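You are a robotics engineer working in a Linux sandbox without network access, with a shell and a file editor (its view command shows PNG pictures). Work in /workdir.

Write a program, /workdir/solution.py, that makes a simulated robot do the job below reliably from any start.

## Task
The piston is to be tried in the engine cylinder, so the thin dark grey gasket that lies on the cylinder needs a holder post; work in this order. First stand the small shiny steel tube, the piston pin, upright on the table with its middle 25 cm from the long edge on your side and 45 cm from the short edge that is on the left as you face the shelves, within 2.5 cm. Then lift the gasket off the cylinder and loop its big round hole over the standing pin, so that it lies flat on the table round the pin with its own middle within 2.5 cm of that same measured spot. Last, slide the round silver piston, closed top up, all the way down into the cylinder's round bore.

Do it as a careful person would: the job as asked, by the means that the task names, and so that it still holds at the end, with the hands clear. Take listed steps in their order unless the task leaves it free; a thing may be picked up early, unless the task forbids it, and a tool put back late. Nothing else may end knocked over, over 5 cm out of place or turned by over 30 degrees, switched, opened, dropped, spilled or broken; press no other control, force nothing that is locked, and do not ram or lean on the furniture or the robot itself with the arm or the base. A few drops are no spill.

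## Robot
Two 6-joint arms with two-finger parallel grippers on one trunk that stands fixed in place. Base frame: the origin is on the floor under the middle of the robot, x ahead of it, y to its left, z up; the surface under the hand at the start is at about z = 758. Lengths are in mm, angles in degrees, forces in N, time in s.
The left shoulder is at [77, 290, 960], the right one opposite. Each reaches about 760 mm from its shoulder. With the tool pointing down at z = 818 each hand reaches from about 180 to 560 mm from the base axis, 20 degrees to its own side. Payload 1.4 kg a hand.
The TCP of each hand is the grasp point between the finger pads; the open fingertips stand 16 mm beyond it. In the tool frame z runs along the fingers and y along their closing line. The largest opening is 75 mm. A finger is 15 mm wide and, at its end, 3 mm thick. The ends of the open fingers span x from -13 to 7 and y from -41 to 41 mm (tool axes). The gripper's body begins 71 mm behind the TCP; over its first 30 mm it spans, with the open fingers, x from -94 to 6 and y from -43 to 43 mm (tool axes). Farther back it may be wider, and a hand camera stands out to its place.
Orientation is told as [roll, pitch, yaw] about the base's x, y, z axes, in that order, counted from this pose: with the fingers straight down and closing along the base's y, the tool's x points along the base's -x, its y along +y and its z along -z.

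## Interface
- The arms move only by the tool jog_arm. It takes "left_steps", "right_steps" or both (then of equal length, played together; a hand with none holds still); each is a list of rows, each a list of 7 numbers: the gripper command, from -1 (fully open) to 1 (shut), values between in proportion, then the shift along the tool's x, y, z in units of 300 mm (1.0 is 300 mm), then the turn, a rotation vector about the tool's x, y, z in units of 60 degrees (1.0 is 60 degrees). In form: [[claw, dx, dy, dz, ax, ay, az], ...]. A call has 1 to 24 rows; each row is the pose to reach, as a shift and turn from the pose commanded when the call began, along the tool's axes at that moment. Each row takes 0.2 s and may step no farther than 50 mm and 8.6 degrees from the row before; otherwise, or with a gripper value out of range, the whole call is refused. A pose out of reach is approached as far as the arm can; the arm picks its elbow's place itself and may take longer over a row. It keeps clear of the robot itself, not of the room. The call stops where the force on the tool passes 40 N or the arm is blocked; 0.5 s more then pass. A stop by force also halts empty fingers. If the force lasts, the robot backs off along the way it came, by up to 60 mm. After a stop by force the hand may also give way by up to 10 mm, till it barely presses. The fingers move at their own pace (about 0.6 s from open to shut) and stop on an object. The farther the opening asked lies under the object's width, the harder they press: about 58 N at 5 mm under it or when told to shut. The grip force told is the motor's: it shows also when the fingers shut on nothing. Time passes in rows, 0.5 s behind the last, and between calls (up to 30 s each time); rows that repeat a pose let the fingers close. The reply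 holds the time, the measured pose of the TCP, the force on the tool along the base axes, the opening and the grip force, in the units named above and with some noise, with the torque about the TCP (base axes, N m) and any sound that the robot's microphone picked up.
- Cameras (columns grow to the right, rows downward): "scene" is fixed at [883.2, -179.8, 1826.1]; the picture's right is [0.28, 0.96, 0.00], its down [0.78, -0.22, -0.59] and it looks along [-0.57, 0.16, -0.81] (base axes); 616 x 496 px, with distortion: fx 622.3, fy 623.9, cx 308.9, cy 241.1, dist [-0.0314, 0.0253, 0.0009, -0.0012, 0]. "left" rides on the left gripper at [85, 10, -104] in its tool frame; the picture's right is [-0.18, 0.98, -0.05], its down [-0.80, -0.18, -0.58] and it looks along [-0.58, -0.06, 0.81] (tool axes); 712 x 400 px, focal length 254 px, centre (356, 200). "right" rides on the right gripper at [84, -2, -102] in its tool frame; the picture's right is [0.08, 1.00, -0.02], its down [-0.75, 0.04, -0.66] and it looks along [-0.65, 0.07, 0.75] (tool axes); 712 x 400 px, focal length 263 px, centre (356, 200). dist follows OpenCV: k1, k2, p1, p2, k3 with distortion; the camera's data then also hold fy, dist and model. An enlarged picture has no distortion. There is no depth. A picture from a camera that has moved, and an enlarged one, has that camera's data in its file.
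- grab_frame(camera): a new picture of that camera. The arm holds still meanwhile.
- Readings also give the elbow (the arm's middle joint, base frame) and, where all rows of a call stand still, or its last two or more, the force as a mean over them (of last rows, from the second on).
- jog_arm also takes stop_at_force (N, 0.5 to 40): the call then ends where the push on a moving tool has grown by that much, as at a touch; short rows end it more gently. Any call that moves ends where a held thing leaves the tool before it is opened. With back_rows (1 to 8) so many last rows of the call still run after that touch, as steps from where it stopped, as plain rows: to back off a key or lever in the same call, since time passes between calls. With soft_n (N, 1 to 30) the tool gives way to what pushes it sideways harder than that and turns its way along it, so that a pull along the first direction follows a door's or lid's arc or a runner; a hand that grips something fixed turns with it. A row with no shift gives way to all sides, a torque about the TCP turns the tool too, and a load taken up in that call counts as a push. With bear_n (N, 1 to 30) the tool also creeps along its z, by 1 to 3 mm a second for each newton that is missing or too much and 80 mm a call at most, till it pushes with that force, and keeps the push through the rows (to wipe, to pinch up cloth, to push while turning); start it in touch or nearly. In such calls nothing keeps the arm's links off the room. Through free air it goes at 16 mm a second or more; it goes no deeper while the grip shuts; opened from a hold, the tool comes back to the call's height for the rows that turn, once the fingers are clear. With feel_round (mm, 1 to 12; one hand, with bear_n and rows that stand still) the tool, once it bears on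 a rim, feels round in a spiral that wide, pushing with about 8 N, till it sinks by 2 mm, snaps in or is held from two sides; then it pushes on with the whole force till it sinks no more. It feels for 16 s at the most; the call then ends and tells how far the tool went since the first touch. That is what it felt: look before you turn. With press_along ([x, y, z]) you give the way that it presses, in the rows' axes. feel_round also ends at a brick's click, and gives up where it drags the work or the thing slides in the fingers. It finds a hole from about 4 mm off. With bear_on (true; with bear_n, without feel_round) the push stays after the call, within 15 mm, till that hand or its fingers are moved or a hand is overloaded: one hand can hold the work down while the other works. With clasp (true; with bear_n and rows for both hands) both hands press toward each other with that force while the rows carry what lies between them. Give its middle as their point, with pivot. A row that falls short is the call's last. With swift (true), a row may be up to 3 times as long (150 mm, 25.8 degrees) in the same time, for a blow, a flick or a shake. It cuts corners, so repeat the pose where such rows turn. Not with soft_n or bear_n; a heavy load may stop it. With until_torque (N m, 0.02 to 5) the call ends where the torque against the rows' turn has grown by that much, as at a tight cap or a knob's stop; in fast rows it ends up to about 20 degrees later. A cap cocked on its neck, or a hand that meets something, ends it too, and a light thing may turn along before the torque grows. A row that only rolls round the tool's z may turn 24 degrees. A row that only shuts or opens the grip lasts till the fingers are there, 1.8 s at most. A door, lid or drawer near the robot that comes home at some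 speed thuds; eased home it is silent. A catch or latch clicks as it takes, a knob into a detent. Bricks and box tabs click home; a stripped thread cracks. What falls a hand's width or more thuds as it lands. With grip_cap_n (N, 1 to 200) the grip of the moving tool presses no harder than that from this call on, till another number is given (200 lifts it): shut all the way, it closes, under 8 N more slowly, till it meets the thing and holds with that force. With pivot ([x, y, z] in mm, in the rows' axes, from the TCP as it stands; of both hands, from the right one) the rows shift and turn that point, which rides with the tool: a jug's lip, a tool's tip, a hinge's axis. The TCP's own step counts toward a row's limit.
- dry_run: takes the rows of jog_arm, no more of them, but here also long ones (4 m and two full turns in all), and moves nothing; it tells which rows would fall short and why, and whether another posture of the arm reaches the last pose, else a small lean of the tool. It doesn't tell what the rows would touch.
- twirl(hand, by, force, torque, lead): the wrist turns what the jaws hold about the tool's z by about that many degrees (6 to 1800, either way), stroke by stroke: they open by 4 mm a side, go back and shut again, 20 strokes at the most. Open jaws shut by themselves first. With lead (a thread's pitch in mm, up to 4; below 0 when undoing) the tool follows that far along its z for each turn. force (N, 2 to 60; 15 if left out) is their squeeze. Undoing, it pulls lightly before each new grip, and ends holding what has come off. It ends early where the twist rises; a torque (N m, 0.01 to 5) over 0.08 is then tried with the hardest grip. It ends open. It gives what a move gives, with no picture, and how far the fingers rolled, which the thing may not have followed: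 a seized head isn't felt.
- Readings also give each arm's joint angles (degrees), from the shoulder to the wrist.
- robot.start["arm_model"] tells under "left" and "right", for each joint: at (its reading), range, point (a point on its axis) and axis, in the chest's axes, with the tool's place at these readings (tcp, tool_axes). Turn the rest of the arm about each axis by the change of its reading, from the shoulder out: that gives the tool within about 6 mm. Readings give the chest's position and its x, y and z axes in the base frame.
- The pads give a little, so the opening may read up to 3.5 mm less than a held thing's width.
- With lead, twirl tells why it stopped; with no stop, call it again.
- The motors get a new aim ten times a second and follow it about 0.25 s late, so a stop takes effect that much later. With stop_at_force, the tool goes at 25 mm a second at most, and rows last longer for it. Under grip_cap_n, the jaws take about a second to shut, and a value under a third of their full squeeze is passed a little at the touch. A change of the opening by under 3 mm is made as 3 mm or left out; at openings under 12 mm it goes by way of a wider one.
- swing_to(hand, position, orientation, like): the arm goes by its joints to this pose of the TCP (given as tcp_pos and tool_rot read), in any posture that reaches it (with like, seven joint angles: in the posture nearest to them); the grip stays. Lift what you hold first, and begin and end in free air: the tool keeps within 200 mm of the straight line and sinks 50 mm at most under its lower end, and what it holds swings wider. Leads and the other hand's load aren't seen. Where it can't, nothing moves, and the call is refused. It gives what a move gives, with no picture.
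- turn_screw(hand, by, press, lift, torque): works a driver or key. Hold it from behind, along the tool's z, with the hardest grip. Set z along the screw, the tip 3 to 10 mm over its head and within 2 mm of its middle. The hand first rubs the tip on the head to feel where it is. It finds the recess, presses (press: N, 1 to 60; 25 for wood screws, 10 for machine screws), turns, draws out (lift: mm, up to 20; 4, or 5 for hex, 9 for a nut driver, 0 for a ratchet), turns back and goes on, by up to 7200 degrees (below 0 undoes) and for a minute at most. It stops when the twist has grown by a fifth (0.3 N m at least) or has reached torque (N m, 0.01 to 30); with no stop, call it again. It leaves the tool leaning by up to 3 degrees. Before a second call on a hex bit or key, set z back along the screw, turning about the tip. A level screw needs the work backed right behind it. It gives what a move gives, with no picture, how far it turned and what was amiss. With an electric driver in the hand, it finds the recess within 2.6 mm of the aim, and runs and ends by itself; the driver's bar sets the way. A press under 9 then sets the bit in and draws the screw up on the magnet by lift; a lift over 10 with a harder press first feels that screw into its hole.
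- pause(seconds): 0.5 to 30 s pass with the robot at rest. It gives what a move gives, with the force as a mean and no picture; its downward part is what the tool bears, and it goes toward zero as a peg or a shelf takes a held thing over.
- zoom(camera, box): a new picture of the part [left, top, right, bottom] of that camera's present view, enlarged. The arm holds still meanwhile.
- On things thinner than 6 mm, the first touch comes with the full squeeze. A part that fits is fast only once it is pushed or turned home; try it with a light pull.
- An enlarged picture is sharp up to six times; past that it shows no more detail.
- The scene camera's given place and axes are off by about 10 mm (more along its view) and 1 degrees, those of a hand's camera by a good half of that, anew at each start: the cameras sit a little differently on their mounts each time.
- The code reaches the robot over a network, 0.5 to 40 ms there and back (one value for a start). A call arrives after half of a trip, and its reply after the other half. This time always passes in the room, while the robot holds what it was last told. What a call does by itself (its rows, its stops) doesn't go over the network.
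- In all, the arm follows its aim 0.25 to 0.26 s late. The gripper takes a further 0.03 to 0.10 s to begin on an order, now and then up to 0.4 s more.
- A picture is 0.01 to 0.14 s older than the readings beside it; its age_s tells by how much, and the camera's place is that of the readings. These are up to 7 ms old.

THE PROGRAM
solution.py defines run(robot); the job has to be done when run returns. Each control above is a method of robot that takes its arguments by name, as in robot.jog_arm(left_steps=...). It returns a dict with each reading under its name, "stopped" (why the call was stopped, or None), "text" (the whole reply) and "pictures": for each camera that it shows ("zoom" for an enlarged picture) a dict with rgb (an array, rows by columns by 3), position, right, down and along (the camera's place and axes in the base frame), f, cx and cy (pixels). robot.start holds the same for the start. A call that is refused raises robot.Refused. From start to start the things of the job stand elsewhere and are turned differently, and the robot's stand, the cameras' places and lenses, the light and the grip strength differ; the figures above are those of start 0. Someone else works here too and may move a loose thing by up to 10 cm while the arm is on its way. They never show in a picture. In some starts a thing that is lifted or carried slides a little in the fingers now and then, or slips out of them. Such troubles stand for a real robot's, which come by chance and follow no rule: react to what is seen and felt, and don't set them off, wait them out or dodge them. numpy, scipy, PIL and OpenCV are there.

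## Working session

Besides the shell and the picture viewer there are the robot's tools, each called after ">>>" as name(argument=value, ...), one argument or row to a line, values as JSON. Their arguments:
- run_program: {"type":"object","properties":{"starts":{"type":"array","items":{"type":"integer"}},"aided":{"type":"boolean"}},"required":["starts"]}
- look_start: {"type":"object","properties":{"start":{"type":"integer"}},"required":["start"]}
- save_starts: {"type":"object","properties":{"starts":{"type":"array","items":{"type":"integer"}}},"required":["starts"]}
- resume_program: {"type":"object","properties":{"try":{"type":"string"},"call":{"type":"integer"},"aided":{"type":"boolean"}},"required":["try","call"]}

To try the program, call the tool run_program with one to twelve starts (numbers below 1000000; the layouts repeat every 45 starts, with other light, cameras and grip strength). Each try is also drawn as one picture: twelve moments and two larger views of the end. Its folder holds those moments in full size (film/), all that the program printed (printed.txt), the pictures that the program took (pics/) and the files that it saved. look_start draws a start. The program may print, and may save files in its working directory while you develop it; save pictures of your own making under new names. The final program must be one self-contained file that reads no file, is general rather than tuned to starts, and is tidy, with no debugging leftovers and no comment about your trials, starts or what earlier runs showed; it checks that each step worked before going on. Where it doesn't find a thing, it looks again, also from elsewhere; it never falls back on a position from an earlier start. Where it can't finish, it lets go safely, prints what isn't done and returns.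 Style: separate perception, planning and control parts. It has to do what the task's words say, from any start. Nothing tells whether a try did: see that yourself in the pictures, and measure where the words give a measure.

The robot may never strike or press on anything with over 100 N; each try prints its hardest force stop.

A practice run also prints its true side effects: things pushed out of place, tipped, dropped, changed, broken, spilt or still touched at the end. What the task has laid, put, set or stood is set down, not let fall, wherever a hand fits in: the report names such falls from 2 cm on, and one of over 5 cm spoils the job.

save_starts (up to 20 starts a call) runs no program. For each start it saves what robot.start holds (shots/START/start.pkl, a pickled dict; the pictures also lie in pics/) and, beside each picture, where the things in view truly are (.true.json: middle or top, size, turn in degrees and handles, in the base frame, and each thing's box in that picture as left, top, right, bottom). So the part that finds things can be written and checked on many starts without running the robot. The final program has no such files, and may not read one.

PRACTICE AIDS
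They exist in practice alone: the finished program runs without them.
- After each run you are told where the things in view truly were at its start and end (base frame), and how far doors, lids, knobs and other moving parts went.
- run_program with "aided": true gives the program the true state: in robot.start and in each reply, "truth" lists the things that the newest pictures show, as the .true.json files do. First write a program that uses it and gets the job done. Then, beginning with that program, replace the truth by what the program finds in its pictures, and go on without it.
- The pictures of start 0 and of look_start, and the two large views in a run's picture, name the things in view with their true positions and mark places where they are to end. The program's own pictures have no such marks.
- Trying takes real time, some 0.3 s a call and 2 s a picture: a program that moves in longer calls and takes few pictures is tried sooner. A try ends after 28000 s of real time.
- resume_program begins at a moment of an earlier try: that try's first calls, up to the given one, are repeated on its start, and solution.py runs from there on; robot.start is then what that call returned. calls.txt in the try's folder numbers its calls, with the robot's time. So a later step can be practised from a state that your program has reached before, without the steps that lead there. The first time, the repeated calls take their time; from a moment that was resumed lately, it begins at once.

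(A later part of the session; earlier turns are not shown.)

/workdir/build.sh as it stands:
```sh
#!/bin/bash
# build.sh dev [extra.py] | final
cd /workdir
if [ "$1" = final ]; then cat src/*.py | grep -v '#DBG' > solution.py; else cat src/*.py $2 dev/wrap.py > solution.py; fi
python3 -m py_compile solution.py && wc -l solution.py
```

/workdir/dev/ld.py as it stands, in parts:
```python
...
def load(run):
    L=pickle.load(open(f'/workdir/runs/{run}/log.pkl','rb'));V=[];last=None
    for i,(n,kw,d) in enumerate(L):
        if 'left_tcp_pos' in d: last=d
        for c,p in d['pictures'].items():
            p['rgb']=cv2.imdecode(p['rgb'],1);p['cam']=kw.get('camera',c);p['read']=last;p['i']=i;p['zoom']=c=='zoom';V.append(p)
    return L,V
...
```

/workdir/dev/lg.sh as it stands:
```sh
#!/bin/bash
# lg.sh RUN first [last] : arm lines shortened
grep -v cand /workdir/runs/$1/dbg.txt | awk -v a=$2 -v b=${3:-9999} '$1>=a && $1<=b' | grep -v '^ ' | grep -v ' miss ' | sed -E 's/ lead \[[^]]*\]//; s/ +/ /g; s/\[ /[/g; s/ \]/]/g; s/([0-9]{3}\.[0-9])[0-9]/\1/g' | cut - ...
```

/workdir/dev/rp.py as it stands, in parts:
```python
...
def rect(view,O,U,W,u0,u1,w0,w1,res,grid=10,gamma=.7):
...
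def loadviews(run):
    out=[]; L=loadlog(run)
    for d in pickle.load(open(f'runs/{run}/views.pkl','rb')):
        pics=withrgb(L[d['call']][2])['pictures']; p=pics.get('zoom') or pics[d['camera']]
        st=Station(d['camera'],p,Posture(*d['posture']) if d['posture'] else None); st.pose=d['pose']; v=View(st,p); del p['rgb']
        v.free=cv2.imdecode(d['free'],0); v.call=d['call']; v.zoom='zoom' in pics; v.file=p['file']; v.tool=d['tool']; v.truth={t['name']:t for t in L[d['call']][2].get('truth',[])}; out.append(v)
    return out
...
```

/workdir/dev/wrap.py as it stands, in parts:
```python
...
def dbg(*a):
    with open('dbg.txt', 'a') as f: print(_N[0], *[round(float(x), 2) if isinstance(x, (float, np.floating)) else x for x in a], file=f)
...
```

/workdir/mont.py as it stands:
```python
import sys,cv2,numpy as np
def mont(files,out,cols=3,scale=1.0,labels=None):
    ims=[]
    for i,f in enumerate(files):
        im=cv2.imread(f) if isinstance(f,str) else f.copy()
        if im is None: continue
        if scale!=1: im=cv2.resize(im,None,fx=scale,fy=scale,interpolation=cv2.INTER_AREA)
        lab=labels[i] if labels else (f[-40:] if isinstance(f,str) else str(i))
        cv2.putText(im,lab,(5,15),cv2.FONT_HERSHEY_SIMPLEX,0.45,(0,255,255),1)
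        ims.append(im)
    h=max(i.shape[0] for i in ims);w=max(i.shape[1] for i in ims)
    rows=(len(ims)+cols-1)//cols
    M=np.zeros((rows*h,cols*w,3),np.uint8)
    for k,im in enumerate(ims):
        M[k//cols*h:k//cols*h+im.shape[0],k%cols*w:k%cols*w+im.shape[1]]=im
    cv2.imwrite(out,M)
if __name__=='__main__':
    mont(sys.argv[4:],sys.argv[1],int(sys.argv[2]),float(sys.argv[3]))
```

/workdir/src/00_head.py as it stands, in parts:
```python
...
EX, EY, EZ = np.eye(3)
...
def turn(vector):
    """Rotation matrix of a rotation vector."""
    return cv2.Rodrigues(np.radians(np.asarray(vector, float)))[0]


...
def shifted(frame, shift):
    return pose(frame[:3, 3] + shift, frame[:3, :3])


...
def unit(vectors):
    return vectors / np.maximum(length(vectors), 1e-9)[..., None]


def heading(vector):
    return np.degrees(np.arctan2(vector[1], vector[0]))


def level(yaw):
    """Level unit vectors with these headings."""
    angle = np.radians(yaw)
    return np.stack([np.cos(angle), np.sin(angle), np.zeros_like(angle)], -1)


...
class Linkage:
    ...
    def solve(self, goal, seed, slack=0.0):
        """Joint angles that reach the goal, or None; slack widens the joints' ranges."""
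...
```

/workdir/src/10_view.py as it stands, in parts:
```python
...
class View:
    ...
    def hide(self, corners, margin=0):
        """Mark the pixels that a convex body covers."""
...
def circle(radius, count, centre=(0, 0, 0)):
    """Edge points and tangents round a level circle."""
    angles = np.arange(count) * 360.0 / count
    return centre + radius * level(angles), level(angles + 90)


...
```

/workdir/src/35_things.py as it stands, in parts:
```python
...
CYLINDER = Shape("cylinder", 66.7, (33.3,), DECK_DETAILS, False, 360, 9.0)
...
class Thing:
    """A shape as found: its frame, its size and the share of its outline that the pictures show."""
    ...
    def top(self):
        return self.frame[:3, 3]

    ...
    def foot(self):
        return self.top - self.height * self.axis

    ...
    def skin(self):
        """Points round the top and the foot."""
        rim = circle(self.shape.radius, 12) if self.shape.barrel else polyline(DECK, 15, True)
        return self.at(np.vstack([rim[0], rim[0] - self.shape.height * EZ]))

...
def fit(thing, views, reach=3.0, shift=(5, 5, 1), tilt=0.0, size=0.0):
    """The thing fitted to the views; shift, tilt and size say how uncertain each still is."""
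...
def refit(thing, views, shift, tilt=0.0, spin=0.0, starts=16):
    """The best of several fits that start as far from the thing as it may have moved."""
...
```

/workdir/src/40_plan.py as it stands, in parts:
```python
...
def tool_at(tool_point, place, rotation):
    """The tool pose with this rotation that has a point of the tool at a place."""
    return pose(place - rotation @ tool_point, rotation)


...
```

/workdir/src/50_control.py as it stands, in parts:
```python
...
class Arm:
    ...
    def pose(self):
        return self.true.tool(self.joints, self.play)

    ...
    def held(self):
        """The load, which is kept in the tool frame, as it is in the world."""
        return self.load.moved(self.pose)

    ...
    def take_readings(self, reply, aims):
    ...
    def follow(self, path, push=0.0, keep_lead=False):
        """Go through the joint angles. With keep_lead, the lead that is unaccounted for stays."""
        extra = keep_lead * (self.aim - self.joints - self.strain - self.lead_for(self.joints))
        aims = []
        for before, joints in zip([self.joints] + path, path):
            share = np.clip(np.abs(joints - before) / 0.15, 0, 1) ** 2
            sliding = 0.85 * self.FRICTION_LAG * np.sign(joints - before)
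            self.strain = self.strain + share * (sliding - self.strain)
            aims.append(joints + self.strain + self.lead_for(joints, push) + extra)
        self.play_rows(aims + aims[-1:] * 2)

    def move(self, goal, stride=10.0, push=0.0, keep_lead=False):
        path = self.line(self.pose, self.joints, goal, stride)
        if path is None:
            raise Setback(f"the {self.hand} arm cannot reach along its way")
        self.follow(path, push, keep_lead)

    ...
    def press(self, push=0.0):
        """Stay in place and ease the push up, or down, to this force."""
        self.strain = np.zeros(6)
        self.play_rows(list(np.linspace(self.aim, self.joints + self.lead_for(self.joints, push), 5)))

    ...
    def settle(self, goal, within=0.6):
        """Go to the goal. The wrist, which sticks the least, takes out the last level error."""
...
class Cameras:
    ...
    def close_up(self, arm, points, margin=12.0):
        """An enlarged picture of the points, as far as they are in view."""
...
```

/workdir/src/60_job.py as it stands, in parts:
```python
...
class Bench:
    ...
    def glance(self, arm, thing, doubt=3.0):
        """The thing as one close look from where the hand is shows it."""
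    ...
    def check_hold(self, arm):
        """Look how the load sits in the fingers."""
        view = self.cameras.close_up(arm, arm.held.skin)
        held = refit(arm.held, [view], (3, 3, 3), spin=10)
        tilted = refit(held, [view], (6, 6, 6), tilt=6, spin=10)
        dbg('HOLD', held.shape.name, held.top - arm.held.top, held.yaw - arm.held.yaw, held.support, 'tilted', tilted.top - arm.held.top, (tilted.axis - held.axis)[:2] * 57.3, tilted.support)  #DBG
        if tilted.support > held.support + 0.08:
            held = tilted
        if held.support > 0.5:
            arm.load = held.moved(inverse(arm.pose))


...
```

View /workdir/runs/020_start0/film.png

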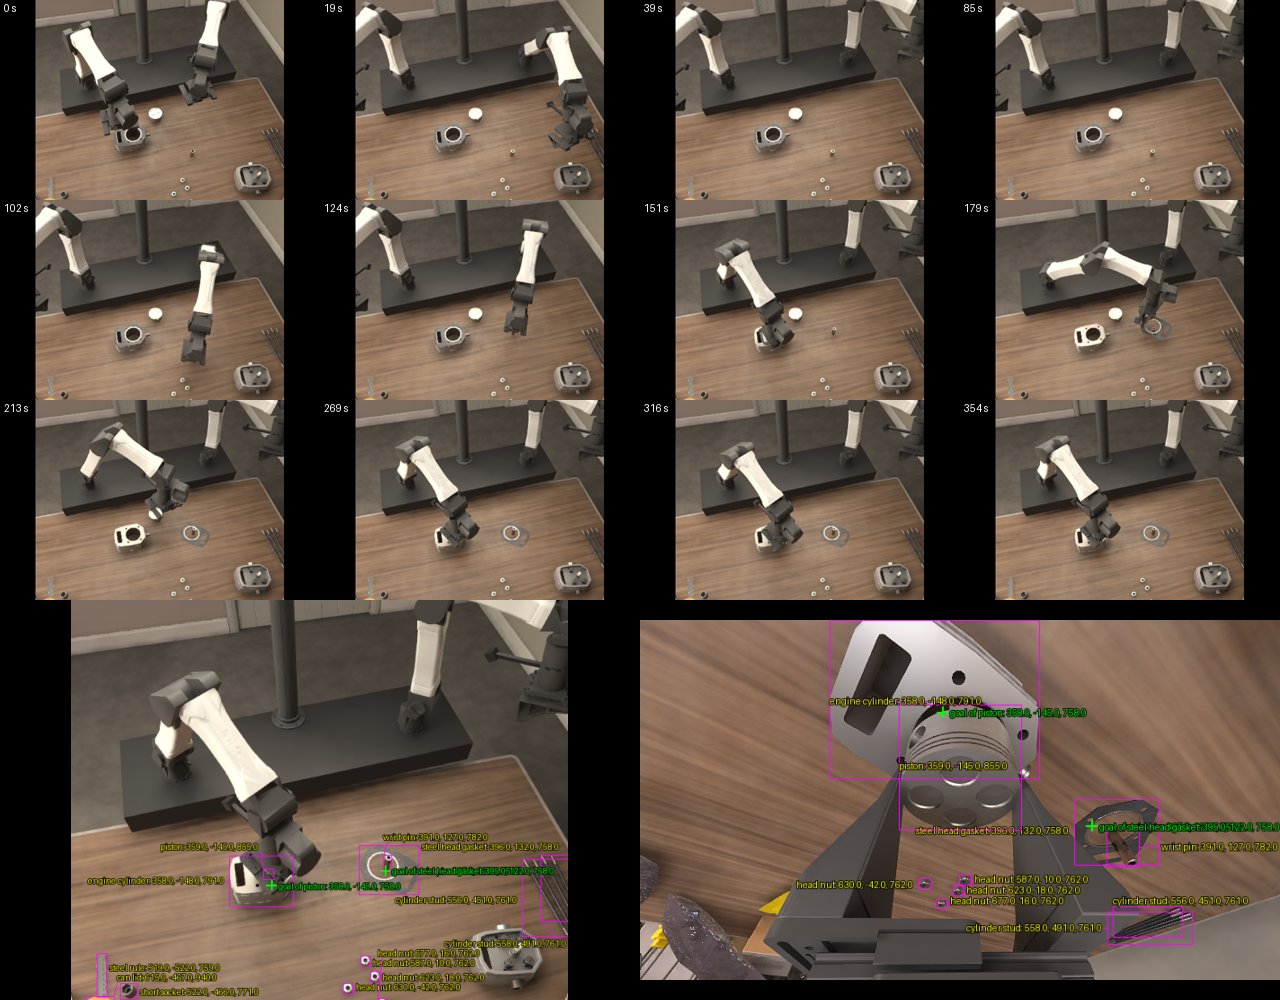

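```bash
cd /workdir && cat > dev/exp1.txt <<'E'
cylinder = bench.things[CYLINDER]
    def foot_at(place):
        return tool_at(arm.load.foot, place, turn(np.degrees(np.cross(arm.held.axis, EZ))) @ arm.pose[:3, :3])
    arm.settle(foot_at(cylinder.top + 8 * EZ), 1.5)
    bench.check_hold(arm)
    cylinder = bench.glance(arm, cylinder)
    across = arm.pose[:3, 1]; ahead = np.cross(across, EZ)
    def say(t): dbg('INSERT', t, (arm.held.foot - cylinder.top) @ np.c_[ahead, across, EZ], arm.held.axis @ np.c_[ahead, across] * 57.3)
    goal = foot_at(cylinder.top + 3 * EZ)
    arm.settle(goal, 0.4); say('above')
    bench.cameras.close_up(arm, cylinder.skin[:30])
    arm.move(shifted(goal, -6 * EZ), 2.0); say('moved')
    for f in (3, 6, 10):
        arm.press(-f * EZ); say(f)
    bench.cameras.close_up(arm, cylinder.skin[:30])
    robot.zoom(camera='scene', box=[170, 270, 310, 390])
    arm.press(-1 * EZ); say(1)
    r = robot.jog_arm(right_steps=[[1, 0, 0, 0, 0, 0, 0]] * 5, bear_n=8, feel_round=5)
    dbg(r['text'])
    arm.take_readings(r, [arm.aim]); say('felt')
    bench.cameras.close_up(arm, cylinder.skin[:30])
E
python3 dev/resume.py 020_start0 126 "$(cat dev/exp1.txt)"
```

```text
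1690 solution.py
```

>>> resume_program(
  try="020_start0",
  call=126,
  aided=true,
)

```text
start 0: the program ran to its end; ended at 262 s after 20 calls; force stops 0; side effects: piston is still touched; picture: runs/021_start0/film.png
truly, at the start (base frame, mm): wrist pin middle [491.0, 84.0, 782.0], turned 175.0 degrees; folding table top top [580.0, -342.0, 758.0], turned -92.0 degrees; steel head gasket middle [354.0, -162.0, 825.0], turned -92.0 degrees; piston middle [257.0, -20.0, 776.0], turned -75.0 degrees; cylinder bore top [355.0, -147.0, 758.0], turned -104.0 degrees; engine cylinder middle [354.0, -150.0, 791.0], turned -92.0 degrees; head nut middle [587.0, 10.0, 762.0], turned 36.0 degrees; head nut middle [630.0, -42.0, 762.0], turned -28.0 degrees; short socket middle [522.0, -466.0, 771.0], turned -119.0 degrees; can lid middle [615.0, -467.0, 940.0], turned -17.0 degrees; head nut middle [623.0, 18.0, 762.0], turned -30.0 degrees; parts cleaner can middle [615.0, -467.0, 847.0], turned -17.0 degrees; spark plug middle [663.0, 301.0, 833.0], turned -102.0 degrees; steel rule middle [519.0, -522.0, 759.0], turned 180.0 degrees; cylinder head middle [659.0, 285.0, 791.0], turned -102.0 degrees; head nut middle [677.0, 16.0, 762.0], turned -128.0 degrees
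truly, at the end (base frame, mm): wrist pin middle [391.0, 127.0, 782.0], turned 174.0 degrees; folding table top top [580.0, -342.0, 758.0], turned -92.0 degrees; steel head gasket middle [396.0, 132.0, 758.0], turned 47.0 degrees; piston middle [352.0, -147.0, 838.0], turned -102.0 degrees; engine cylinder middle [354.0, -150.0, 791.0], turned -92.0 degrees; head nut middle [587.0, 10.0, 762.0], turned 36.0 degrees; head nut middle [630.0, -42.0, 762.0], turned -28.0 degrees; head nut middle [623.0, 18.0, 762.0], turned -30.0 degrees; short socket middle [522.0, -466.0, 771.0], turned -119.0 degrees; head nut middle [677.0, 16.0, 762.0], turned -128.0 degrees; parts cleaner can middle [615.0, -467.0, 847.0], turned -17.0 degrees; steel rule middle [519.0, -522.0, 759.0], turned 180.0 degrees; cylinder stud middle [558.0, 491.0, 761.0], turned -93.0 degrees; cylinder stud middle [556.0, 451.0, 761.0], turned -89.0 degrees; can lid middle [615.0, -467.0, 940.0], turned -17.0 degrees; cylinder stud middle [563.0, 471.0, 761.0], turned -91.0 degrees
```

```bash
cd /workdir && dev/lg.sh 021_start0 0; grep -A25 'felt\|feel' runs/021_start0/dbg.txt | head -50; ls runs/021_start0/pics
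```

```text
0 TRUTH {'st pin': ([391.0, 127.0, 782.0], 174.0, 0), 'gasket': ([396.0, 132.0, 758.0], 47.0, 0), 'piston': ([352.0, -146.0, 862.0], -103.0, 0), 'linder': ([354.0, -150.0
1 r 229.7 [353.8 -153.2 834.6] F [-0.1 0.7 0.4] w 63.2 58.3 
2 TRUTH {'piston': ([353.0, -146.0, 852.0], -103.0, 0)}
2 HOLD piston [0.09 0.03 0.41] -0.06 0.93 tilted [0.06 0.02 0.46] [0.05 0.09] 0.94
3 GLANCE cylinder [356.0 -153.4 825.8] [1.3 0.14 -0.22] -93.38 0.88
4 r 231.9 [355.2 -152.8 828.9] F [-0.6 1. 1.] w 63.2 57.7 
5 r 232.8 [355.3 -153.1 828.8] F [0.5 0.7 -1.] w 63.2 58.1 
6 r 233.8 [355.4 -153.4 828.8] F [0.4 -0.7 -1.] w 63.2 58.0 
7 r 234.7 [356.7 -152.4 828.8] F [3.4 0.8 -1.3] w 63.2 57.8 
8 r 235.6 [356.5 -152.5 828.8] F [0.8 0.4 -0.2] w 63.2 58.0 
9 r 236.5 [354.8 -153.0 828.8] F [-1.4 -0.7 -2.1] w 63.2 58.2 
10 r 237.4 [355.6 -153.3 828.5] F [-0.2 0. -1.7] w 63.2 57.4 
10 INSERT above [-0.29 0.21 2.73] [0.18 0.48]
11 TRUTH {'piston': ([354.0, -146.0, 846.0], -103.0, 0)}
12 r 239.0 [355.7 -152.1 826.0] F [0.7 0.3 2.4] w 63.2 58.0 
12 INSERT moved [0.38 1.26 0.18] [-0.11 0.19]
13 r 240.5 [355.8 -152.1 826.0] F [-1.3 0. 1.7] w 63.2 57.8 
13 INSERT 3 [0.47 1.21 0.18] [-0.1 0.19]
14 r 242.0 [356.2 -152.2 825.6] F [0.8 1. 3.7] w 63.2 57.8 
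14 INSERT 6 [0.71 0.89 -0.21] [-0.11 0.29]
15 r 243.5 [356.4 -152.6 824.8] F [-2.4 -1.1 8.1] w 63.2 57.3 
15 INSERT 10 [0.7 0.49 -1.] [-0.1 0.4]
16 TRUTH {'piston': ([355.0, -146.0, 843.0], -103.0, 0)}
18 r 245.1 [355.9 -152.5 825.7] F [0.5 -0.7 1.7] w 63.2 57.4 
18 INSERT 1 [0.3 0.85 -0.12] [-0.11 0.3]
19 time: 262.4
19 r 262.4 [352.5 -154.7 820.3] F [-0.2 0.8 8.8] w 63.0 57.3 
19 INSERT felt [-3.69 0.29 -5.5] [0.75 -0.49]
20 TRUTH {'piston': ([352.0, -147.0, 838.0], -102.0, 12)}
20 real 55.56 cpu 1.48
19 INSERT felt [-3.69  0.29 -5.5 ] [ 0.75 -0.49]
20 TRUTH {'piston': ([352.0, -147.0, 838.0], -102.0, 12)}
20 real 55.56 cpu 1.48
153_zoom.json
153_zoom.png
155_zoom.json
155_zoom.png
156_zoom.json
156_zoom.png
164_zoom.json
164_zoom.png
170_zoom.json
170_zoom.png
171_zoom.json
171_zoom.png
175_zoom.json
175_zoom.png
```

```bash
cd /workdir && grep -A22 '^19 time' runs/021_start0/dbg.txt | cut -c1-300; python3 mont.py v/a.png 2 1 runs/021_start0/pics/{164,170,171,175}_zoom.png
```

```text
19 time: 262.4
left_tcp_pos: [220.0, 479.2, 1015.8]
left_tool_rot: [1.5, -7.0, 42.9]
left_ft_force: [-2.5, -1.3, -2.2]
left_mean force: [-1.23, -2.45, -2.21]
left_torque: [0.0, -0.02, 0.01]
left_width: 40.0
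left_gripper_force: 0.0
left_joint angles: [-46.8, -3.4, 0.0, 99.0, 77.3, 91.0, -3.9]
left_elbow: [63.0, 302.9, 1224.1]
right_tcp_pos: [350.8, -148.9, 858.2]
right_tool_rot: [3.5, 1.0, 26.6]
right_ft_force: [-0.2, 0.8, 8.8]
right_mean force: [-1.42, 0.41, 9.04]
right_torque: [-0.06, -0.14, 0.04]
right_width: 63.0
right_gripper_force: 57.3
right_joint angles: [25.8, 27.7, 0.0, 98.5, 54.9, 86.5, -0.8]
right_elbow: [188.9, -238.0, 1194.2]
right joints allow a turn about the tool's z of: [120.0, -120.0]
the right tool went since the first touch: [-3.6, -2.5, -4.9]
chest position: [-0.1, 0.0, 960.2]
chest axes: [[1.0, 0.0, 0.0002], [0.0, 1.0, -0.0001], [-0.0002, 0.0001, 1.0]]
```

View /workdir/v/a.png

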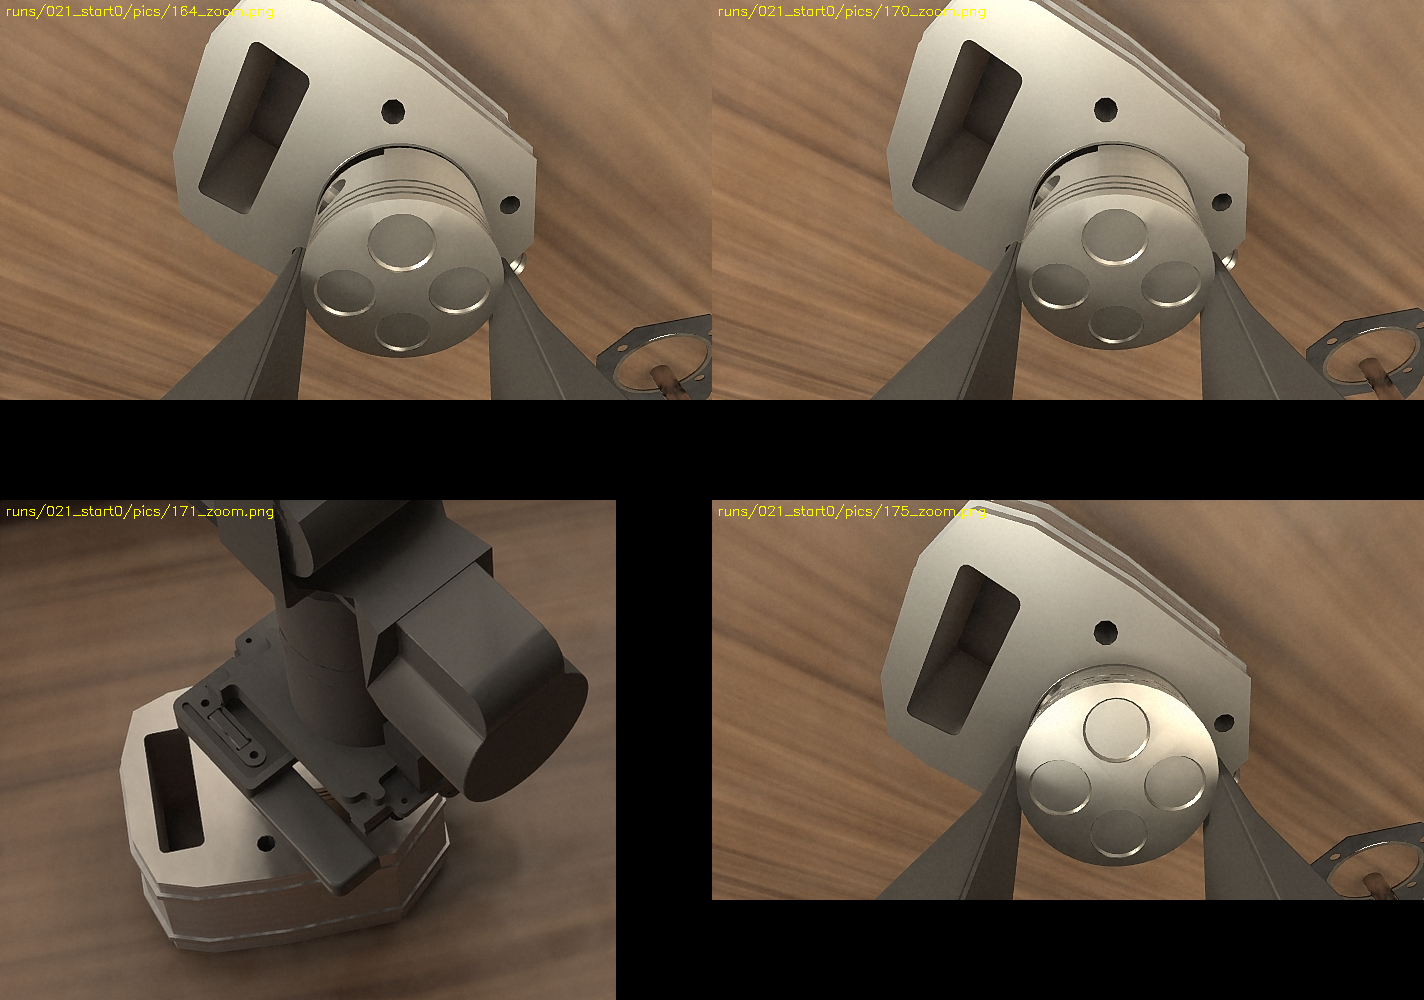

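```bash
cd /workdir && cat > dev/exp1.txt <<'E'
cylinder = bench.things[CYLINDER]
    across = unit(arm.pose[:3, 1] * [1, 1, 0]); ahead = np.cross(across, EZ)
    def say(t): dbg('INSERT', t, (arm.held.foot - cylinder.top) @ np.c_[ahead, across, EZ], arm.held.axis @ np.c_[ahead, across] * 57.3)
    def see():
        v = bench.cameras.close_up(arm, cylinder.skin[:30])
        p = refit(arm.held, [v], (3, 3, 3), tilt=4, spin=4); v.hide(p.skin, 4)
        c = refit(cylinder, [v], (3, 3, 3), tilt=2, spin=3)
        dbg('SEEN', (p.foot - c.top) @ np.c_[ahead, across, EZ], p.axis @ np.c_[ahead, across] * 57.3, c.axis @ np.c_[ahead, across] * 57.3, p.support, c.support)
    for way in (ahead, -ahead, across):
        arm.settle(tool_at(arm.load.foot, cylinder.top + 10 * EZ, arm.pose[:3, :3]), 2.5)
        bench.check_hold(arm)
        cylinder = bench.glance(arm, cylinder)
        upright = turn(np.degrees(np.cross(arm.held.axis, EZ))) @ arm.pose[:3, :3]
        def at(off, z, tilt): return tool_at(arm.load.foot, cylinder.top + off * way + z * EZ, turn(tilt * np.cross(EZ, way)) @ upright)
        arm.settle(at(-5, 11, 12), 1.0); say('above')
        arm.move(at(-5, 2, 12), 2.0); say('dipped')
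        for z, tilt, f in ((2, 12, 1.2), (0, 8, 1.2), (-2, 4, 1.2), (-5, 0, 1.2), (-10, 0, 0), (-16, 0, 0), (-22, 0, 0)):
            arm.move(at(-tilt / 15, z, tilt), 3.0, f * way); say((z, tilt))
            if arm.held.foot[2] - cylinder.top[2] > z + 6: break
        see()
        arm.press(0.0)
        arm.move(at(0, 12, 0), 4.0)
E
python3 dev/resume.py 020_start0 126 "$(cat dev/exp1.txt)"
```

```text
1691 solution.py
```

>>> resume_program(
  try="020_start0",
  call=126,
  aided=true,
)

```text
start 0: the program ran to its end; ended at 290 s after 41 calls; force stops 0; side effects: piston is still touched; picture: runs/022_start0/film.png
truly, at the start (base frame, mm): wrist pin middle [491.0, 84.0, 782.0], turned 175.0 degrees; folding table top top [580.0, -342.0, 758.0], turned -92.0 degrees; steel head gasket middle [354.0, -162.0, 825.0], turned -92.0 degrees; piston middle [257.0, -20.0, 776.0], turned -75.0 degrees; cylinder bore top [355.0, -147.0, 758.0], turned -104.0 degrees; engine cylinder middle [354.0, -150.0, 791.0], turned -92.0 degrees; head nut middle [587.0, 10.0, 762.0], turned 36.0 degrees; head nut middle [630.0, -42.0, 762.0], turned -28.0 degrees; short socket middle [522.0, -466.0, 771.0], turned -119.0 degrees; can lid middle [615.0, -467.0, 940.0], turned -17.0 degrees; head nut middle [623.0, 18.0, 762.0], turned -30.0 degrees; parts cleaner can middle [615.0, -467.0, 847.0], turned -17.0 degrees; spark plug middle [663.0, 301.0, 833.0], turned -102.0 degrees; steel rule middle [519.0, -522.0, 759.0], turned 180.0 degrees; cylinder head middle [659.0, 285.0, 791.0], turned -102.0 degrees; head nut middle [677.0, 16.0, 762.0], turned -128.0 degrees
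truly, at the end (base frame, mm): wrist pin middle [391.0, 127.0, 782.0], turned 174.0 degrees; folding table top top [580.0, -342.0, 758.0], turned -92.0 degrees; steel head gasket middle [396.0, 132.0, 758.0], turned 47.0 degrees; piston middle [353.0, -146.0, 852.0], turned -102.0 degrees; engine cylinder middle [354.0, -150.0, 791.0], turned -92.0 degrees; head nut middle [587.0, 10.0, 762.0], turned 36.0 degrees; head nut middle [630.0, -42.0, 762.0], turned -28.0 degrees; head nut middle [623.0, 18.0, 762.0], turned -30.0 degrees; short socket middle [522.0, -466.0, 771.0], turned -119.0 degrees; head nut middle [677.0, 16.0, 762.0], turned -128.0 degrees; can lid middle [615.0, -467.0, 940.0], turned -17.0 degrees; cylinder stud middle [558.0, 491.0, 761.0], turned -93.0 degrees; cylinder stud middle [556.0, 451.0, 761.0], turned -89.0 degrees; steel rule middle [519.0, -522.0, 759.0], turned 180.0 degrees; cylinder stud middle [563.0, 471.0, 761.0], turned -91.0 degrees; cylinder stud middle [565.0, 511.0, 761.0], turned -95.0 degrees
```

```bash
cd /workdir && dev/lg.sh 022_start0 1 | grep -v ' r '
```

```text
2 TRUTH {'piston': ([353.0, -146.0, 854.0], -103.0, 0)}
2 HOLD piston [-0.02 0.23 0.27] -0.08 0.93 tilted [-0.07 0.22 0.34] [0.07 0.09] 0.93
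3 GLANCE cylinder [355.7 -152.9 825.7] [1.05 0.57 -0.29] -93.33 0.88
5 INSERT above [-4.36 0.04 11.34] [11.5 0.25]
6 INSERT dipped [-6.43 -0.02 2.56] [12.23 0.24]
7 INSERT (2, 12) [-0.84 0.67 1.54] [11.71 0.05]
8 INSERT (0, 8) [0.03 0.7 -1.29] [8.14 0.04]
9 INSERT (-2, 4) [0.64 1.03 -1.18] [3.67 -0.07]
10 INSERT (-5, 0) [0.86 0.85 -0.01] [-0.18 -0.06]
11 INSERT (-10, 0) [0.4 0.85 -0.51] [-0.08 -0.06]
12 TRUTH {'piston': ([355.0, -146.0, 843.0], -102.0, 0), 'linder': ([355.0, -150.0, 791.0], -93.0, 0)}
12 SEEN [-0.42 0.19 0.37] [0.29 -0.05] [-0.03 0.04] 0.94 0.89
16 TRUTH {'piston': ([355.0, -146.0, 854.0], -102.0, 0)}
16 HOLD piston [0.14 -0.36 -0.32] -0.0 0.91 tilted [0.06 -0.4 -0.17] [0.24 0.11] 0.93
17 GLANCE cylinder [355.4 -152.7 825.8] [-0.3 0.21 0.1] -93.27 0.9
19 INSERT above [4.12 0.19 10.12] [-11.56 -0.11]
20 INSERT dipped [5.02 0.18 2.78] [-11.78 -0.1]
21 INSERT (2, 12) [-0.35 0.18 0.86] [-11.52 -0.1]
22 INSERT (0, 8) [-0.83 0.06 -0.62] [-7.89 -0.09]
23 INSERT (-2, 4) [-1.77 -0.43 -2.03] [-3.84 0.05]
24 INSERT (-5, 0) [-1.94 -0.38 -0.58] [-0.08 0.18]
25 INSERT (-10, 0) [0.1 -0.35 -1.19] [-0.2 0.18]
26 TRUTH {'piston': ([354.0, -147.0, 843.0], -103.0, 0), 'linder': ([354.0, -150.0, 791.0], -92.0, 0)}
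26 SEEN [-0.42 -0.49 0.11] [-0.15 0.25] [-0.06 0.01] 0.78 0.88
30 TRUTH {'piston': ([354.0, -146.0, 854.0], -103.0, 0)}
30 HOLD piston [0.12 0.06 0.49] 0.17 0.94 tilted [0.11 0.06 0.5] [-0. 0.07] 0.94
31 GLANCE cylinder [355.1 -152.9 825.6] [-0.31 -0.18 -0.18] -93.18 0.87
32 INSERT above [0.21 -4.78 11.27] [-0.03 11.59]
33 INSERT dipped [-0.19 -4.57 2.26] [-0.06 11.69]
34 INSERT (2, 12) [-0.07 2.41 2.03] [-0.22 11.2]
35 INSERT (0, 8) [0.87 1.16 1.08] [-0.07 8.05]
36 INSERT (-2, 4) [0.92 1.08 0.62] [-0.14 4.28]
37 INSERT (-5, 0) [1.37 2.65 -0.07] [-0.29 -0.11]
38 INSERT (-10, 0) [1.48 0.62 -0.65] [-0.29 -0.12]
39 TRUTH {'piston': ([355.0, -146.0, 843.0], -102.0, 1)}
39 SEEN [0.62 0.53 -0.] [-0.44 -0.09] [0.2 -0.] 0.91 0.88
41 real 108.5 cpu 5.93
```

```bash
cd /workdir && grep -h 'INSPECT' runs/020_start*/dbg.txt; cat dev/rp.py; python3 - <<'E'
import json,glob
for n in range(30):
    T={}
    for f in glob.glob(f'shots/{n}/pics/*.true.json'):
        for t in json.load(open(f))['things']: T[t['name']]=t
    print(n,[ (k[-6:],T[k]['size'],T[k]['yaw']) for k in ('piston','cylinder bore','engine cylinder','steel head gasket') if k in T])
E
```

```text
41 INSPECT pin [494.61  75.31 808.94] [-0.36  0.42  0.45] 0.03 1.07 0.87
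69 INSPECT gasket [ 354.72 -153.85  827.67] [-0.13  0.29 -0.58] -93.45 1.0 0.91
110 INSPECT cylinder [ 354.71 -153.54  826.05] [-0.15  0.59 -1.  ] -93.36 0.97 0.91
116 INSPECT piston [259.52 -25.37 796.59] [ 0.3   0.84 -0.5 ] 13.89 1.0 0.99
42 INSPECT pin [618.94 137.59 804.45] [ 0.29 -0.34  0.16] 0.04 1.0 0.99
74 INSPECT gasket [ 591.7  -119.09  832.49] [-1.81 -0.33  0.78] -90.39 1.02 0.92
115 INSPECT cylinder [ 592.02 -118.56  831.22] [-1.48  0.2   0.74] -90.11 1.06 0.9
121 INSPECT piston [ 380.1  -147.54  800.27] [-1.1  -0.13  0.05] 23.07 1.08 0.97
import sys,pickle,glob,os,time,json
sys.path.insert(0,'/workdir'); os.chdir('/workdir')
from mont import mont
for f in sorted(glob.glob('/workdir/src/*.py')): exec(compile(open(f).read(),f,'exec'))
QUIET=[True]
def dbg(*a):
    if not QUIET[0]: print(*[round(float(x), 2) if isinstance(x, (float, np.floating)) else x for x in a])
np.set_printoptions(precision=2,suppress=True,linewidth=200)
def loadlog(run):
    L=pickle.load(open(f'runs/{run}/log.pkl','rb'))
    files=sorted(glob.glob(f'runs/{run}/pics/*.png'),key=lambda f:int(os.path.basename(f).split('_')[0])); rest=iter([f for f in files if '/000_' not in f])
    for i,(n,kw,d) in enumerate(L):
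        for c,p in d['pictures'].items(): p['file']=f'runs/{run}/pics/000_{c}.png' if i==0 else next(rest)
    return L
def withrgb(d):
    for p in d['pictures'].values(): p['rgb']=cv2.imread(p['file'])[...,::-1].copy()
    return d
class Replay:
    class Refused(Exception): pass
    def __init__(s,run): s.L=loadlog(run); s.i=0; s.start=withrgb(s.L[0][2])
    def __getattr__(s,name):
        def f(**kw):
            s.i+=1; n,k,d=s.L[s.i]; assert n==name,(s.i,n,name); return withrgb(d)
        return f
def rect(view,O,U,W,u0,u1,w0,w1,res,grid=10,gamma=.7):
    a,b=np.meshgrid(np.arange(u0,u1,res),np.arange(w0,w1,res))
    u=view.project(np.array(O)+a[...,None]*U+b[...,None]*W).astype(np.float32)
    im=cv2.remap(view.rgb,u[...,0],u[...,1],cv2.INTER_CUBIC)[...,::-1].copy()
    im=(255*(im/255.)**gamma).astype(np.uint8)
    if grid:
        o=im.copy()
        for g in range(int(np.ceil(u0/grid))*grid,int(u1),grid): x=int(round((g-u0)/res));cv2.line(o,(x,0),(x,9999),(0,255,0));cv2.putText(im,str(g),(x+1,im.shape[0]-4),0,.35,(0,255,255))
        for g in range(int(np.ceil(w0/grid))*grid,int(w1),grid): x=int(round((g-w0)/res));cv2.line(o,(0,x),(9999,x),(0,255,0));cv2.putText(im,str(g),(1,x-1),0,.35,(0,255,255))
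        im=cv2.addWeighted(im,.8,o,.2,0)
    return im
def overlay(view,*sets,gamma=.8):
    im=(255*(view.rgb[...,::-1]/255.)**gamma).astype(np.uint8); im[view.free==0]//=2
    for pts,col in zip(sets,[(0,255,0),(0,0,255),(255,255,0),(255,0,255),(0,255,255)]*5):
        for u in view.project(np.array(pts).reshape(-1,3)):
            if abs(u).max()<3000: cv2.circle(im,tuple(int(x) for x in (u*16).round()),16,col,-1,cv2.LINE_AA,4)
    return im
def loadviews(run):
    out=[]; L=loadlog(run)
    for d in pickle.load(open(f'runs/{run}/views.pkl','rb')):
        pics=withrgb(L[d['call']][2])['pictures']; p=pics.get('zoom') or pics[d['camera']]
        st=Station(d['camera'],p,Posture(*d['posture']) if d['posture'] else None); st.pose=d['pose']; v=View(st,p); del p['rgb']
        v.free=cv2.imdecode(d['free'],0); v.call=d['call']; v.zoom='zoom' in pics; v.file=p['file']; v.tool=d['tool']; v.truth={t['name']:t for t in L[d['call']][2].get('truth',[])}; out.append(v)
    return out
def runs(n): return [os.path.basename(r) for r in sorted(glob.glob(f'runs/{n:03d}_*'),key=lambda r:int(r.split('start')[1]))]
0 [('piston', [64.0, 64.0, 38.0], -75.0), ('r bore', [64.0, 64.0], -104.0), ('linder', [154.0, 104.0, 67.0], -92.0), ('gasket', [135.0, 103.0, 1.0], -92.0)]
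1 [('piston', [68.0, 68.0, 41.0], 81.0), ('r bore', [69.0, 69.0], -101.0), ('linder', [165.0, 111.0, 71.0], -89.0), ('gasket', [132.0, 101.0, 1.0], -89.0)]
2 [('piston', [64.0, 64.0, 38.0], 162.0), ('r bore', [64.0, 64.0], -99.0), ('linder', [155.0, 105.0, 67.0], -87.0), ('gasket', [128.0, 99.0, 1.0], -87.0)]
3 [('piston', [63.0, 63.0, 37.0], 51.0), ('r bore', [63.0, 63.0], -107.0), ('linder', [152.0, 103.0, 66.0], -95.0), ('gasket', [131.0, 101.0, 1.0], -95.0)]
4 [('piston', [70.0, 70.0, 42.0], 124.0), ('r bore', [70.0, 70.0], -108.0), ('linder', [169.0, 114.0, 73.0], -96.0), ('gasket', [127.0, 98.0, 1.0], -96.0)]
5 [('piston', [67.0, 67.0, 40.0], 64.0), ('r bore', [67.0, 67.0], -101.0), ('linder', [162.0, 109.0, 70.0], -89.0), ('gasket', [135.0, 103.0, 1.0], -89.0)]
6 [('piston', [64.0, 64.0, 38.0], -47.0), ('r bore', [64.0, 64.0], -102.0), ('linder', [154.0, 104.0, 67.0], -90.0), ('gasket', [134.0, 103.0, 1.0], -90.0)]
7 [('piston', [63.0, 63.0, 37.0], 31.0), ('r bore', [63.0, 63.0], -60.0), ('linder', [152.0, 103.0, 66.0], -48.0), ('gasket', [137.0, 105.0, 1.0], -48.0)]
8 [('piston', [65.0, 65.0, 39.0], 121.0), ('linder', [157.0, 106.0, 68.0], -90.0), ('gasket', [128.0, 98.0, 1.0], -90.0)]
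9 [('piston', [70.0, 70.0, 41.0], -97.0), ('r bore', [70.0, 70.0], -106.0), ('linder', [169.0, 114.0, 73.0], -94.0), ('gasket', [133.0, 102.0, 1.0], -94.0)]
10 [('piston', [65.0, 65.0, 38.0], 128.0), ('r bore', [65.0, 65.0], -109.0), ('linder', [156.0, 105.0, 67.0], -97.0), ('gasket', [135.0, 104.0, 1.0], -97.0)]
11 [('piston', [64.0, 64.0, 38.0], -59.0), ('linder', [153.0, 104.0, 66.0], -83.0), ('gasket', [129.0, 99.0, 1.0], -83.0)]
12 [('piston', [71.0, 71.0, 42.0], -80.0), ('r bore', [71.0, 71.0], -108.0), ('linder', [172.0, 116.0, 74.0], -96.0), ('gasket', [132.0, 102.0, 1.0], -96.0)]
13 [('piston', [68.0, 68.0, 40.0], 137.0), ('linder', [163.0, 110.0, 70.0], -89.0), ('gasket', [130.0, 100.0, 1.0], -89.0)]
14 [('piston', [65.0, 65.0, 39.0], 171.0), ('linder', [158.0, 107.0, 68.0], -88.0), ('gasket', [138.0, 106.0, 1.0], -88.0)]
15 [('piston', [67.0, 67.0, 40.0], 104.0), ('linder', [163.0, 110.0, 70.0], -95.0), ('gasket', [130.0, 100.0, 1.0], -95.0)]
16 [('piston', [72.0, 72.0, 43.0], -147.0), ('linder', [173.0, 117.0, 75.0], -87.0), ('gasket', [136.0, 104.0, 1.0], -87.0)]
17 [('piston', [69.0, 69.0, 41.0], 113.0), ('r bore', [70.0, 70.0], -102.0), ('linder', [168.0, 113.0, 72.0], -90.0), ('gasket', [136.0, 105.0, 1.0], -90.0)]
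18 [('piston', [68.0, 68.0, 40.0], -113.0), ('linder', [165.0, 111.0, 71.0], -86.0), ('gasket', [131.0, 100.0, 1.0], -86.0)]
19 [('piston', [64.0, 64.0, 38.0], 25.0), ('linder', [153.0, 104.0, 66.0], -90.0), ('gasket', [137.0, 105.0, 1.0], -90.0)]
20 [('piston', [65.0, 65.0, 39.0], -135.0), ('linder', [157.0, 106.0, 68.0], -84.0), ('gasket', [128.0, 98.0, 1.0], -84.0)]
21 []
22 [('piston', [67.0, 67.0, 40.0], 18.0), ('r bore', [67.0, 67.0], -103.0), ('linder', [162.0, 109.0, 70.0], -91.0), ('gasket', [138.0, 106.0, 1.0], -91.0)]
23 [('piston', [65.0, 65.0, 39.0], 16.0), ('linder', [157.0, 106.0, 68.0], -84.0), ('gasket', [137.0, 106.0, 1.0], -84.0)]
24 [('piston', [68.0, 68.0, 40.0], -110.0), ('linder', [164.0, 111.0, 71.0], -84.0), ('gasket', [136.0, 105.0, 1.0], -84.0)]
25 [('piston', [71.0, 71.0, 42.0], 21.0), ('linder', [171.0, 116.0, 74.0], -86.0), ('gasket', [128.0, 98.0, 1.0], -86.0)]
26 [('piston', [71.0, 71.0, 42.0], -41.0), ('r bore', [72.0, 72.0], -97.0), ('linder', [172.0, 116.0, 74.0], -85.0), ('gasket', [129.0, 99.0, 1.0], -85.0)]
27 [('piston', [64.0, 64.0, 38.0], 34.0), ('r bore', [64.0, 64.0], -60.0), ('linder', [155.0, 105.0, 67.0], -48.0), ('gasket', [129.0, 99.0, 1.0], -48.0)]
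28 [('piston', [65.0, 65.0, 38.0], -178.0), ('r bore', [65.0, 65.0], -97.0), ('linder', [156.0, 106.0, 68.0], -85.0), ('gasket', [138.0, 106.0, 1.0], -85.0)]
29 [('piston', [65.0, 65.0, 38.0], -116.0), ('linder', [156.0, 105.0, 67.0], -95.0), ('gasket', [129.0, 99.0, 1.0], -95.0)]
```

```bash
cd /workdir && cat > dev/t.py <<'E'
exec(open('/workdir/dev/rp.py').read())
V=[v for v in loadviews('020_start0') if v.zoom and 105<v.call<131]
print([(v.call,v.file[-12:]) for v in V])
c=Thing(CYLINDER,pose((354.71,-153.54,826.05),turn(-93.36*EZ)),0.97)
c=fit(c,V[:2],shift=(5,5,2),size=0.04); print(c.top,c.scale,c.support)
ims=[rect(v,c.top,c.frame[:3,0],-c.frame[:3,1],-40,40,-40,40,0.1,grid=0) for v in V[:2]]
for im in ims:
    for a in range(0,360,10):
        for r in (31,32,33): cv2.circle(im,tuple(int(x) for x in (400+10*r*level(a)[:2])*16),16,(0,255,0) if r==32 else (0,0,255),-1,cv2.LINE_AA,4)
cv2.imwrite('v/a.png',np.hstack(ims))
E
python3 dev/t.py
```

```text
[(107, '130_zoom.png'), (110, '134_zoom.png'), (113, '137_zoom.png'), (116, '140_zoom.png'), (119, '144_zoom.png'), (124, '149_zoom.png'), (126, '152_zoom.png'), (128, '154_zoom.png'), (129, '155_zoom.png')]
[ 354.54 -153.32  826.03] 0.9756830947101964 0.8971962616822431
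```

View /workdir/v/a.png

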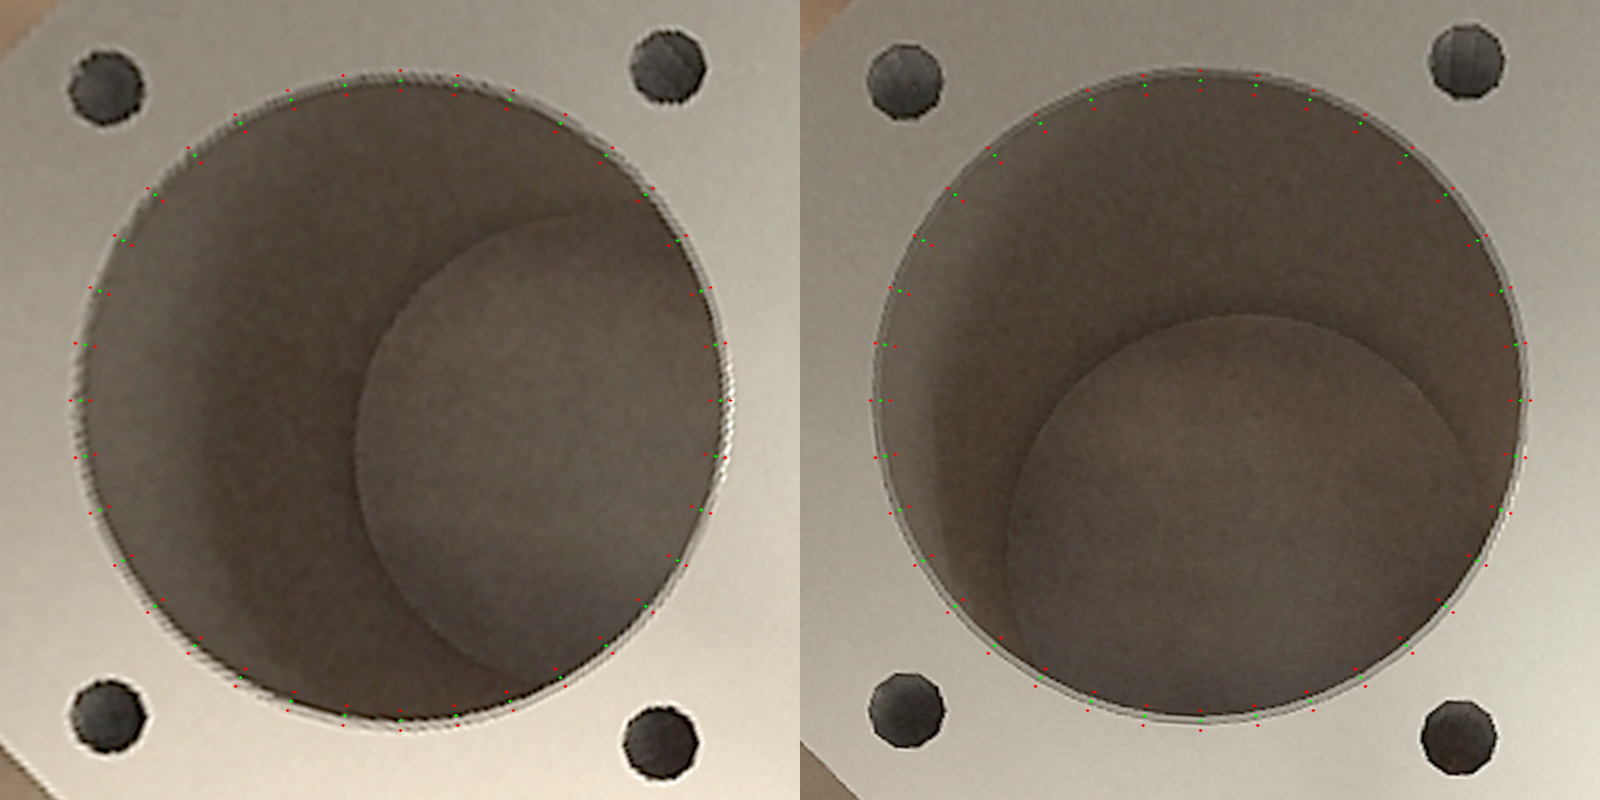

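```bash
cd /workdir && python3 - <<'E'
import re
s=open('src/50_control.py').read()
s=s.replace('''        for before, joints in zip([self.joints] + path, path):
''','''        pushes = np.broadcast_to(push, (len(path), 3))
        for before, joints, push in zip([self.joints] + path, path, pushes):
''')
open('src/50_control.py','w').write(s)
E
cat > dev/exp0.txt <<'E'
cylinder = bench.things[CYLINDER]
    across = unit(arm.pose[:3, 1] * [1, 1, 0]); ahead = np.cross(across, EZ); A = heading(ahead)
    def say(t): dbg('INSERT', t, (arm.held.foot - cylinder.top) @ np.c_[ahead, across, EZ], arm.held.axis @ np.c_[ahead, across] * 57.3)
    def see():
        v = bench.cameras.close_up(arm, cylinder.skin[:30])
        p = refit(arm.held, [v], (3, 3, 3), tilt=4, spin=4); v.hide(p.skin, 4)
        c = refit(cylinder, [v], (3, 3, 3), tilt=2, spin=3)
        dbg('SEEN', (p.foot - c.top) @ np.c_[ahead, across, EZ], p.axis @ np.c_[ahead, across] * 57.3, c.axis @ np.c_[ahead, across] * 57.3, p.support, c.support)
    def prepare():
        nonlocal cylinder, upright
        arm.settle(tool_at(arm.load.foot, cylinder.top + 10 * EZ, arm.pose[:3, :3]), 2.5)
        bench.check_hold(arm)
        cylinder = bench.glance(arm, cylinder)
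        upright = turn(np.degrees(np.cross(arm.held.axis, EZ))) @ arm.pose[:3, :3]
    upright = None
    def at(way, off, z, tilt, twist=0): return tool_at(arm.load.foot, cylinder.top + off * level(A + way) + z * EZ, turn(tilt * level(A + way + 90)) @ turn(twist * EZ) @ upright)
    def play(rows):
        path = [arm.joints]
        for way, z, tilt, twist, side, down in rows: path.append(arm.true.solve(at(way, 0, z, tilt, twist), path[-1], arm.play, 2.0))
        arm.follow(path[1:], [side * level(A + way) - down * EZ for way, z, tilt, twist, side, down in rows]); say(np.round(rows[-1], 1).tolist())
    def ramp(*keys, n=5):
        for a, b in zip(keys, keys[1:]): play(np.linspace(a, b, n + 1)[1:])
    def dip(w):
        prepare(); arm.settle(at(w, -4, 11, 12), 1.0); arm.move(at(w, -4, 2, 12), 2.0); arm.move(at(w, -.7, 2, 12), 2.0, 1.2 * level(A + w)); say('wall')
    def out():
        see(); arm.press(0.0); arm.move(at(0, 0, 12, 0), 4.0)
E
cat > dev/exp1.txt <<'E'
    dbg('S1 twist'); w = 0; dip(w)
    ramp((w, 2, 12, 0, 1.2, 0), (w, 0, 4, 0, 1.2, 0), (w, -2, 4, 8, 1.2, 1), (w, -2, 4, -8, 1.2, 1.5), (w, -2, 3, 8, 1.2, 1.5), (w, -3, 2, -8, 1.2, 1.5), (w, -4, 1, 8, 1, 1), (w, -7, 0, 0, 0, 0)); out()
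    dbg('S2 precess'); dip(w)
    ramp((w, 2, 12, 0, 1.2, 0), (w, -1, 4, 0, 1.2, 0), (180, -2, 4, 0, 0, 2), (360, -2, 4, 0, 0, 2), (540, -2, 3, 0, 0, 2), (720, -3, 2, 0, 0, 2), (900, -4, 1, 0, 0, 2), (1080, -7, 0, 0, 0, 0), n=10); out()
    dbg('S3 precess push'); dip(w)
    ramp((w, 2, 12, 0, 1.2, 0), (w, -1, 4, 0, 1.2, 0), (180, -2, 4, 0, 1, 1), (360, -2, 4, 0, 1, 1), (540, -2, 3, 0, 1, 1), (720, -3, 2, 0, 1, 1), (900, -4, 1, 0, .5, 1), (1080, -7, 0, 0, 0, 0), n=10); out()
    for w in (50, -50):
        dbg('S4 tongue', w); dip(w)
        ramp((w, 2, 12, 0, 1.2, 0), (w, 0.5, 6, 0, 1.5, 0), (w, -.5, 3.5, 0, 1.5, 0), (w, -3, 3.5, 0, 1.5, 0), (w, -4, 1.5, 0, 1.5, 0), (w, -7, 0, 0, 0, 0)); out()
E
sed -i 's/if tilted.support > held.support + 0.08:/if tilted.support > held.support + 0.08 or held.shape is PISTON:/' src/60_job.py
python3 dev/resume.py 020_start0 126 "$(cat dev/exp0.txt dev/exp1.txt)"
```

```text
1705 solution.py
```

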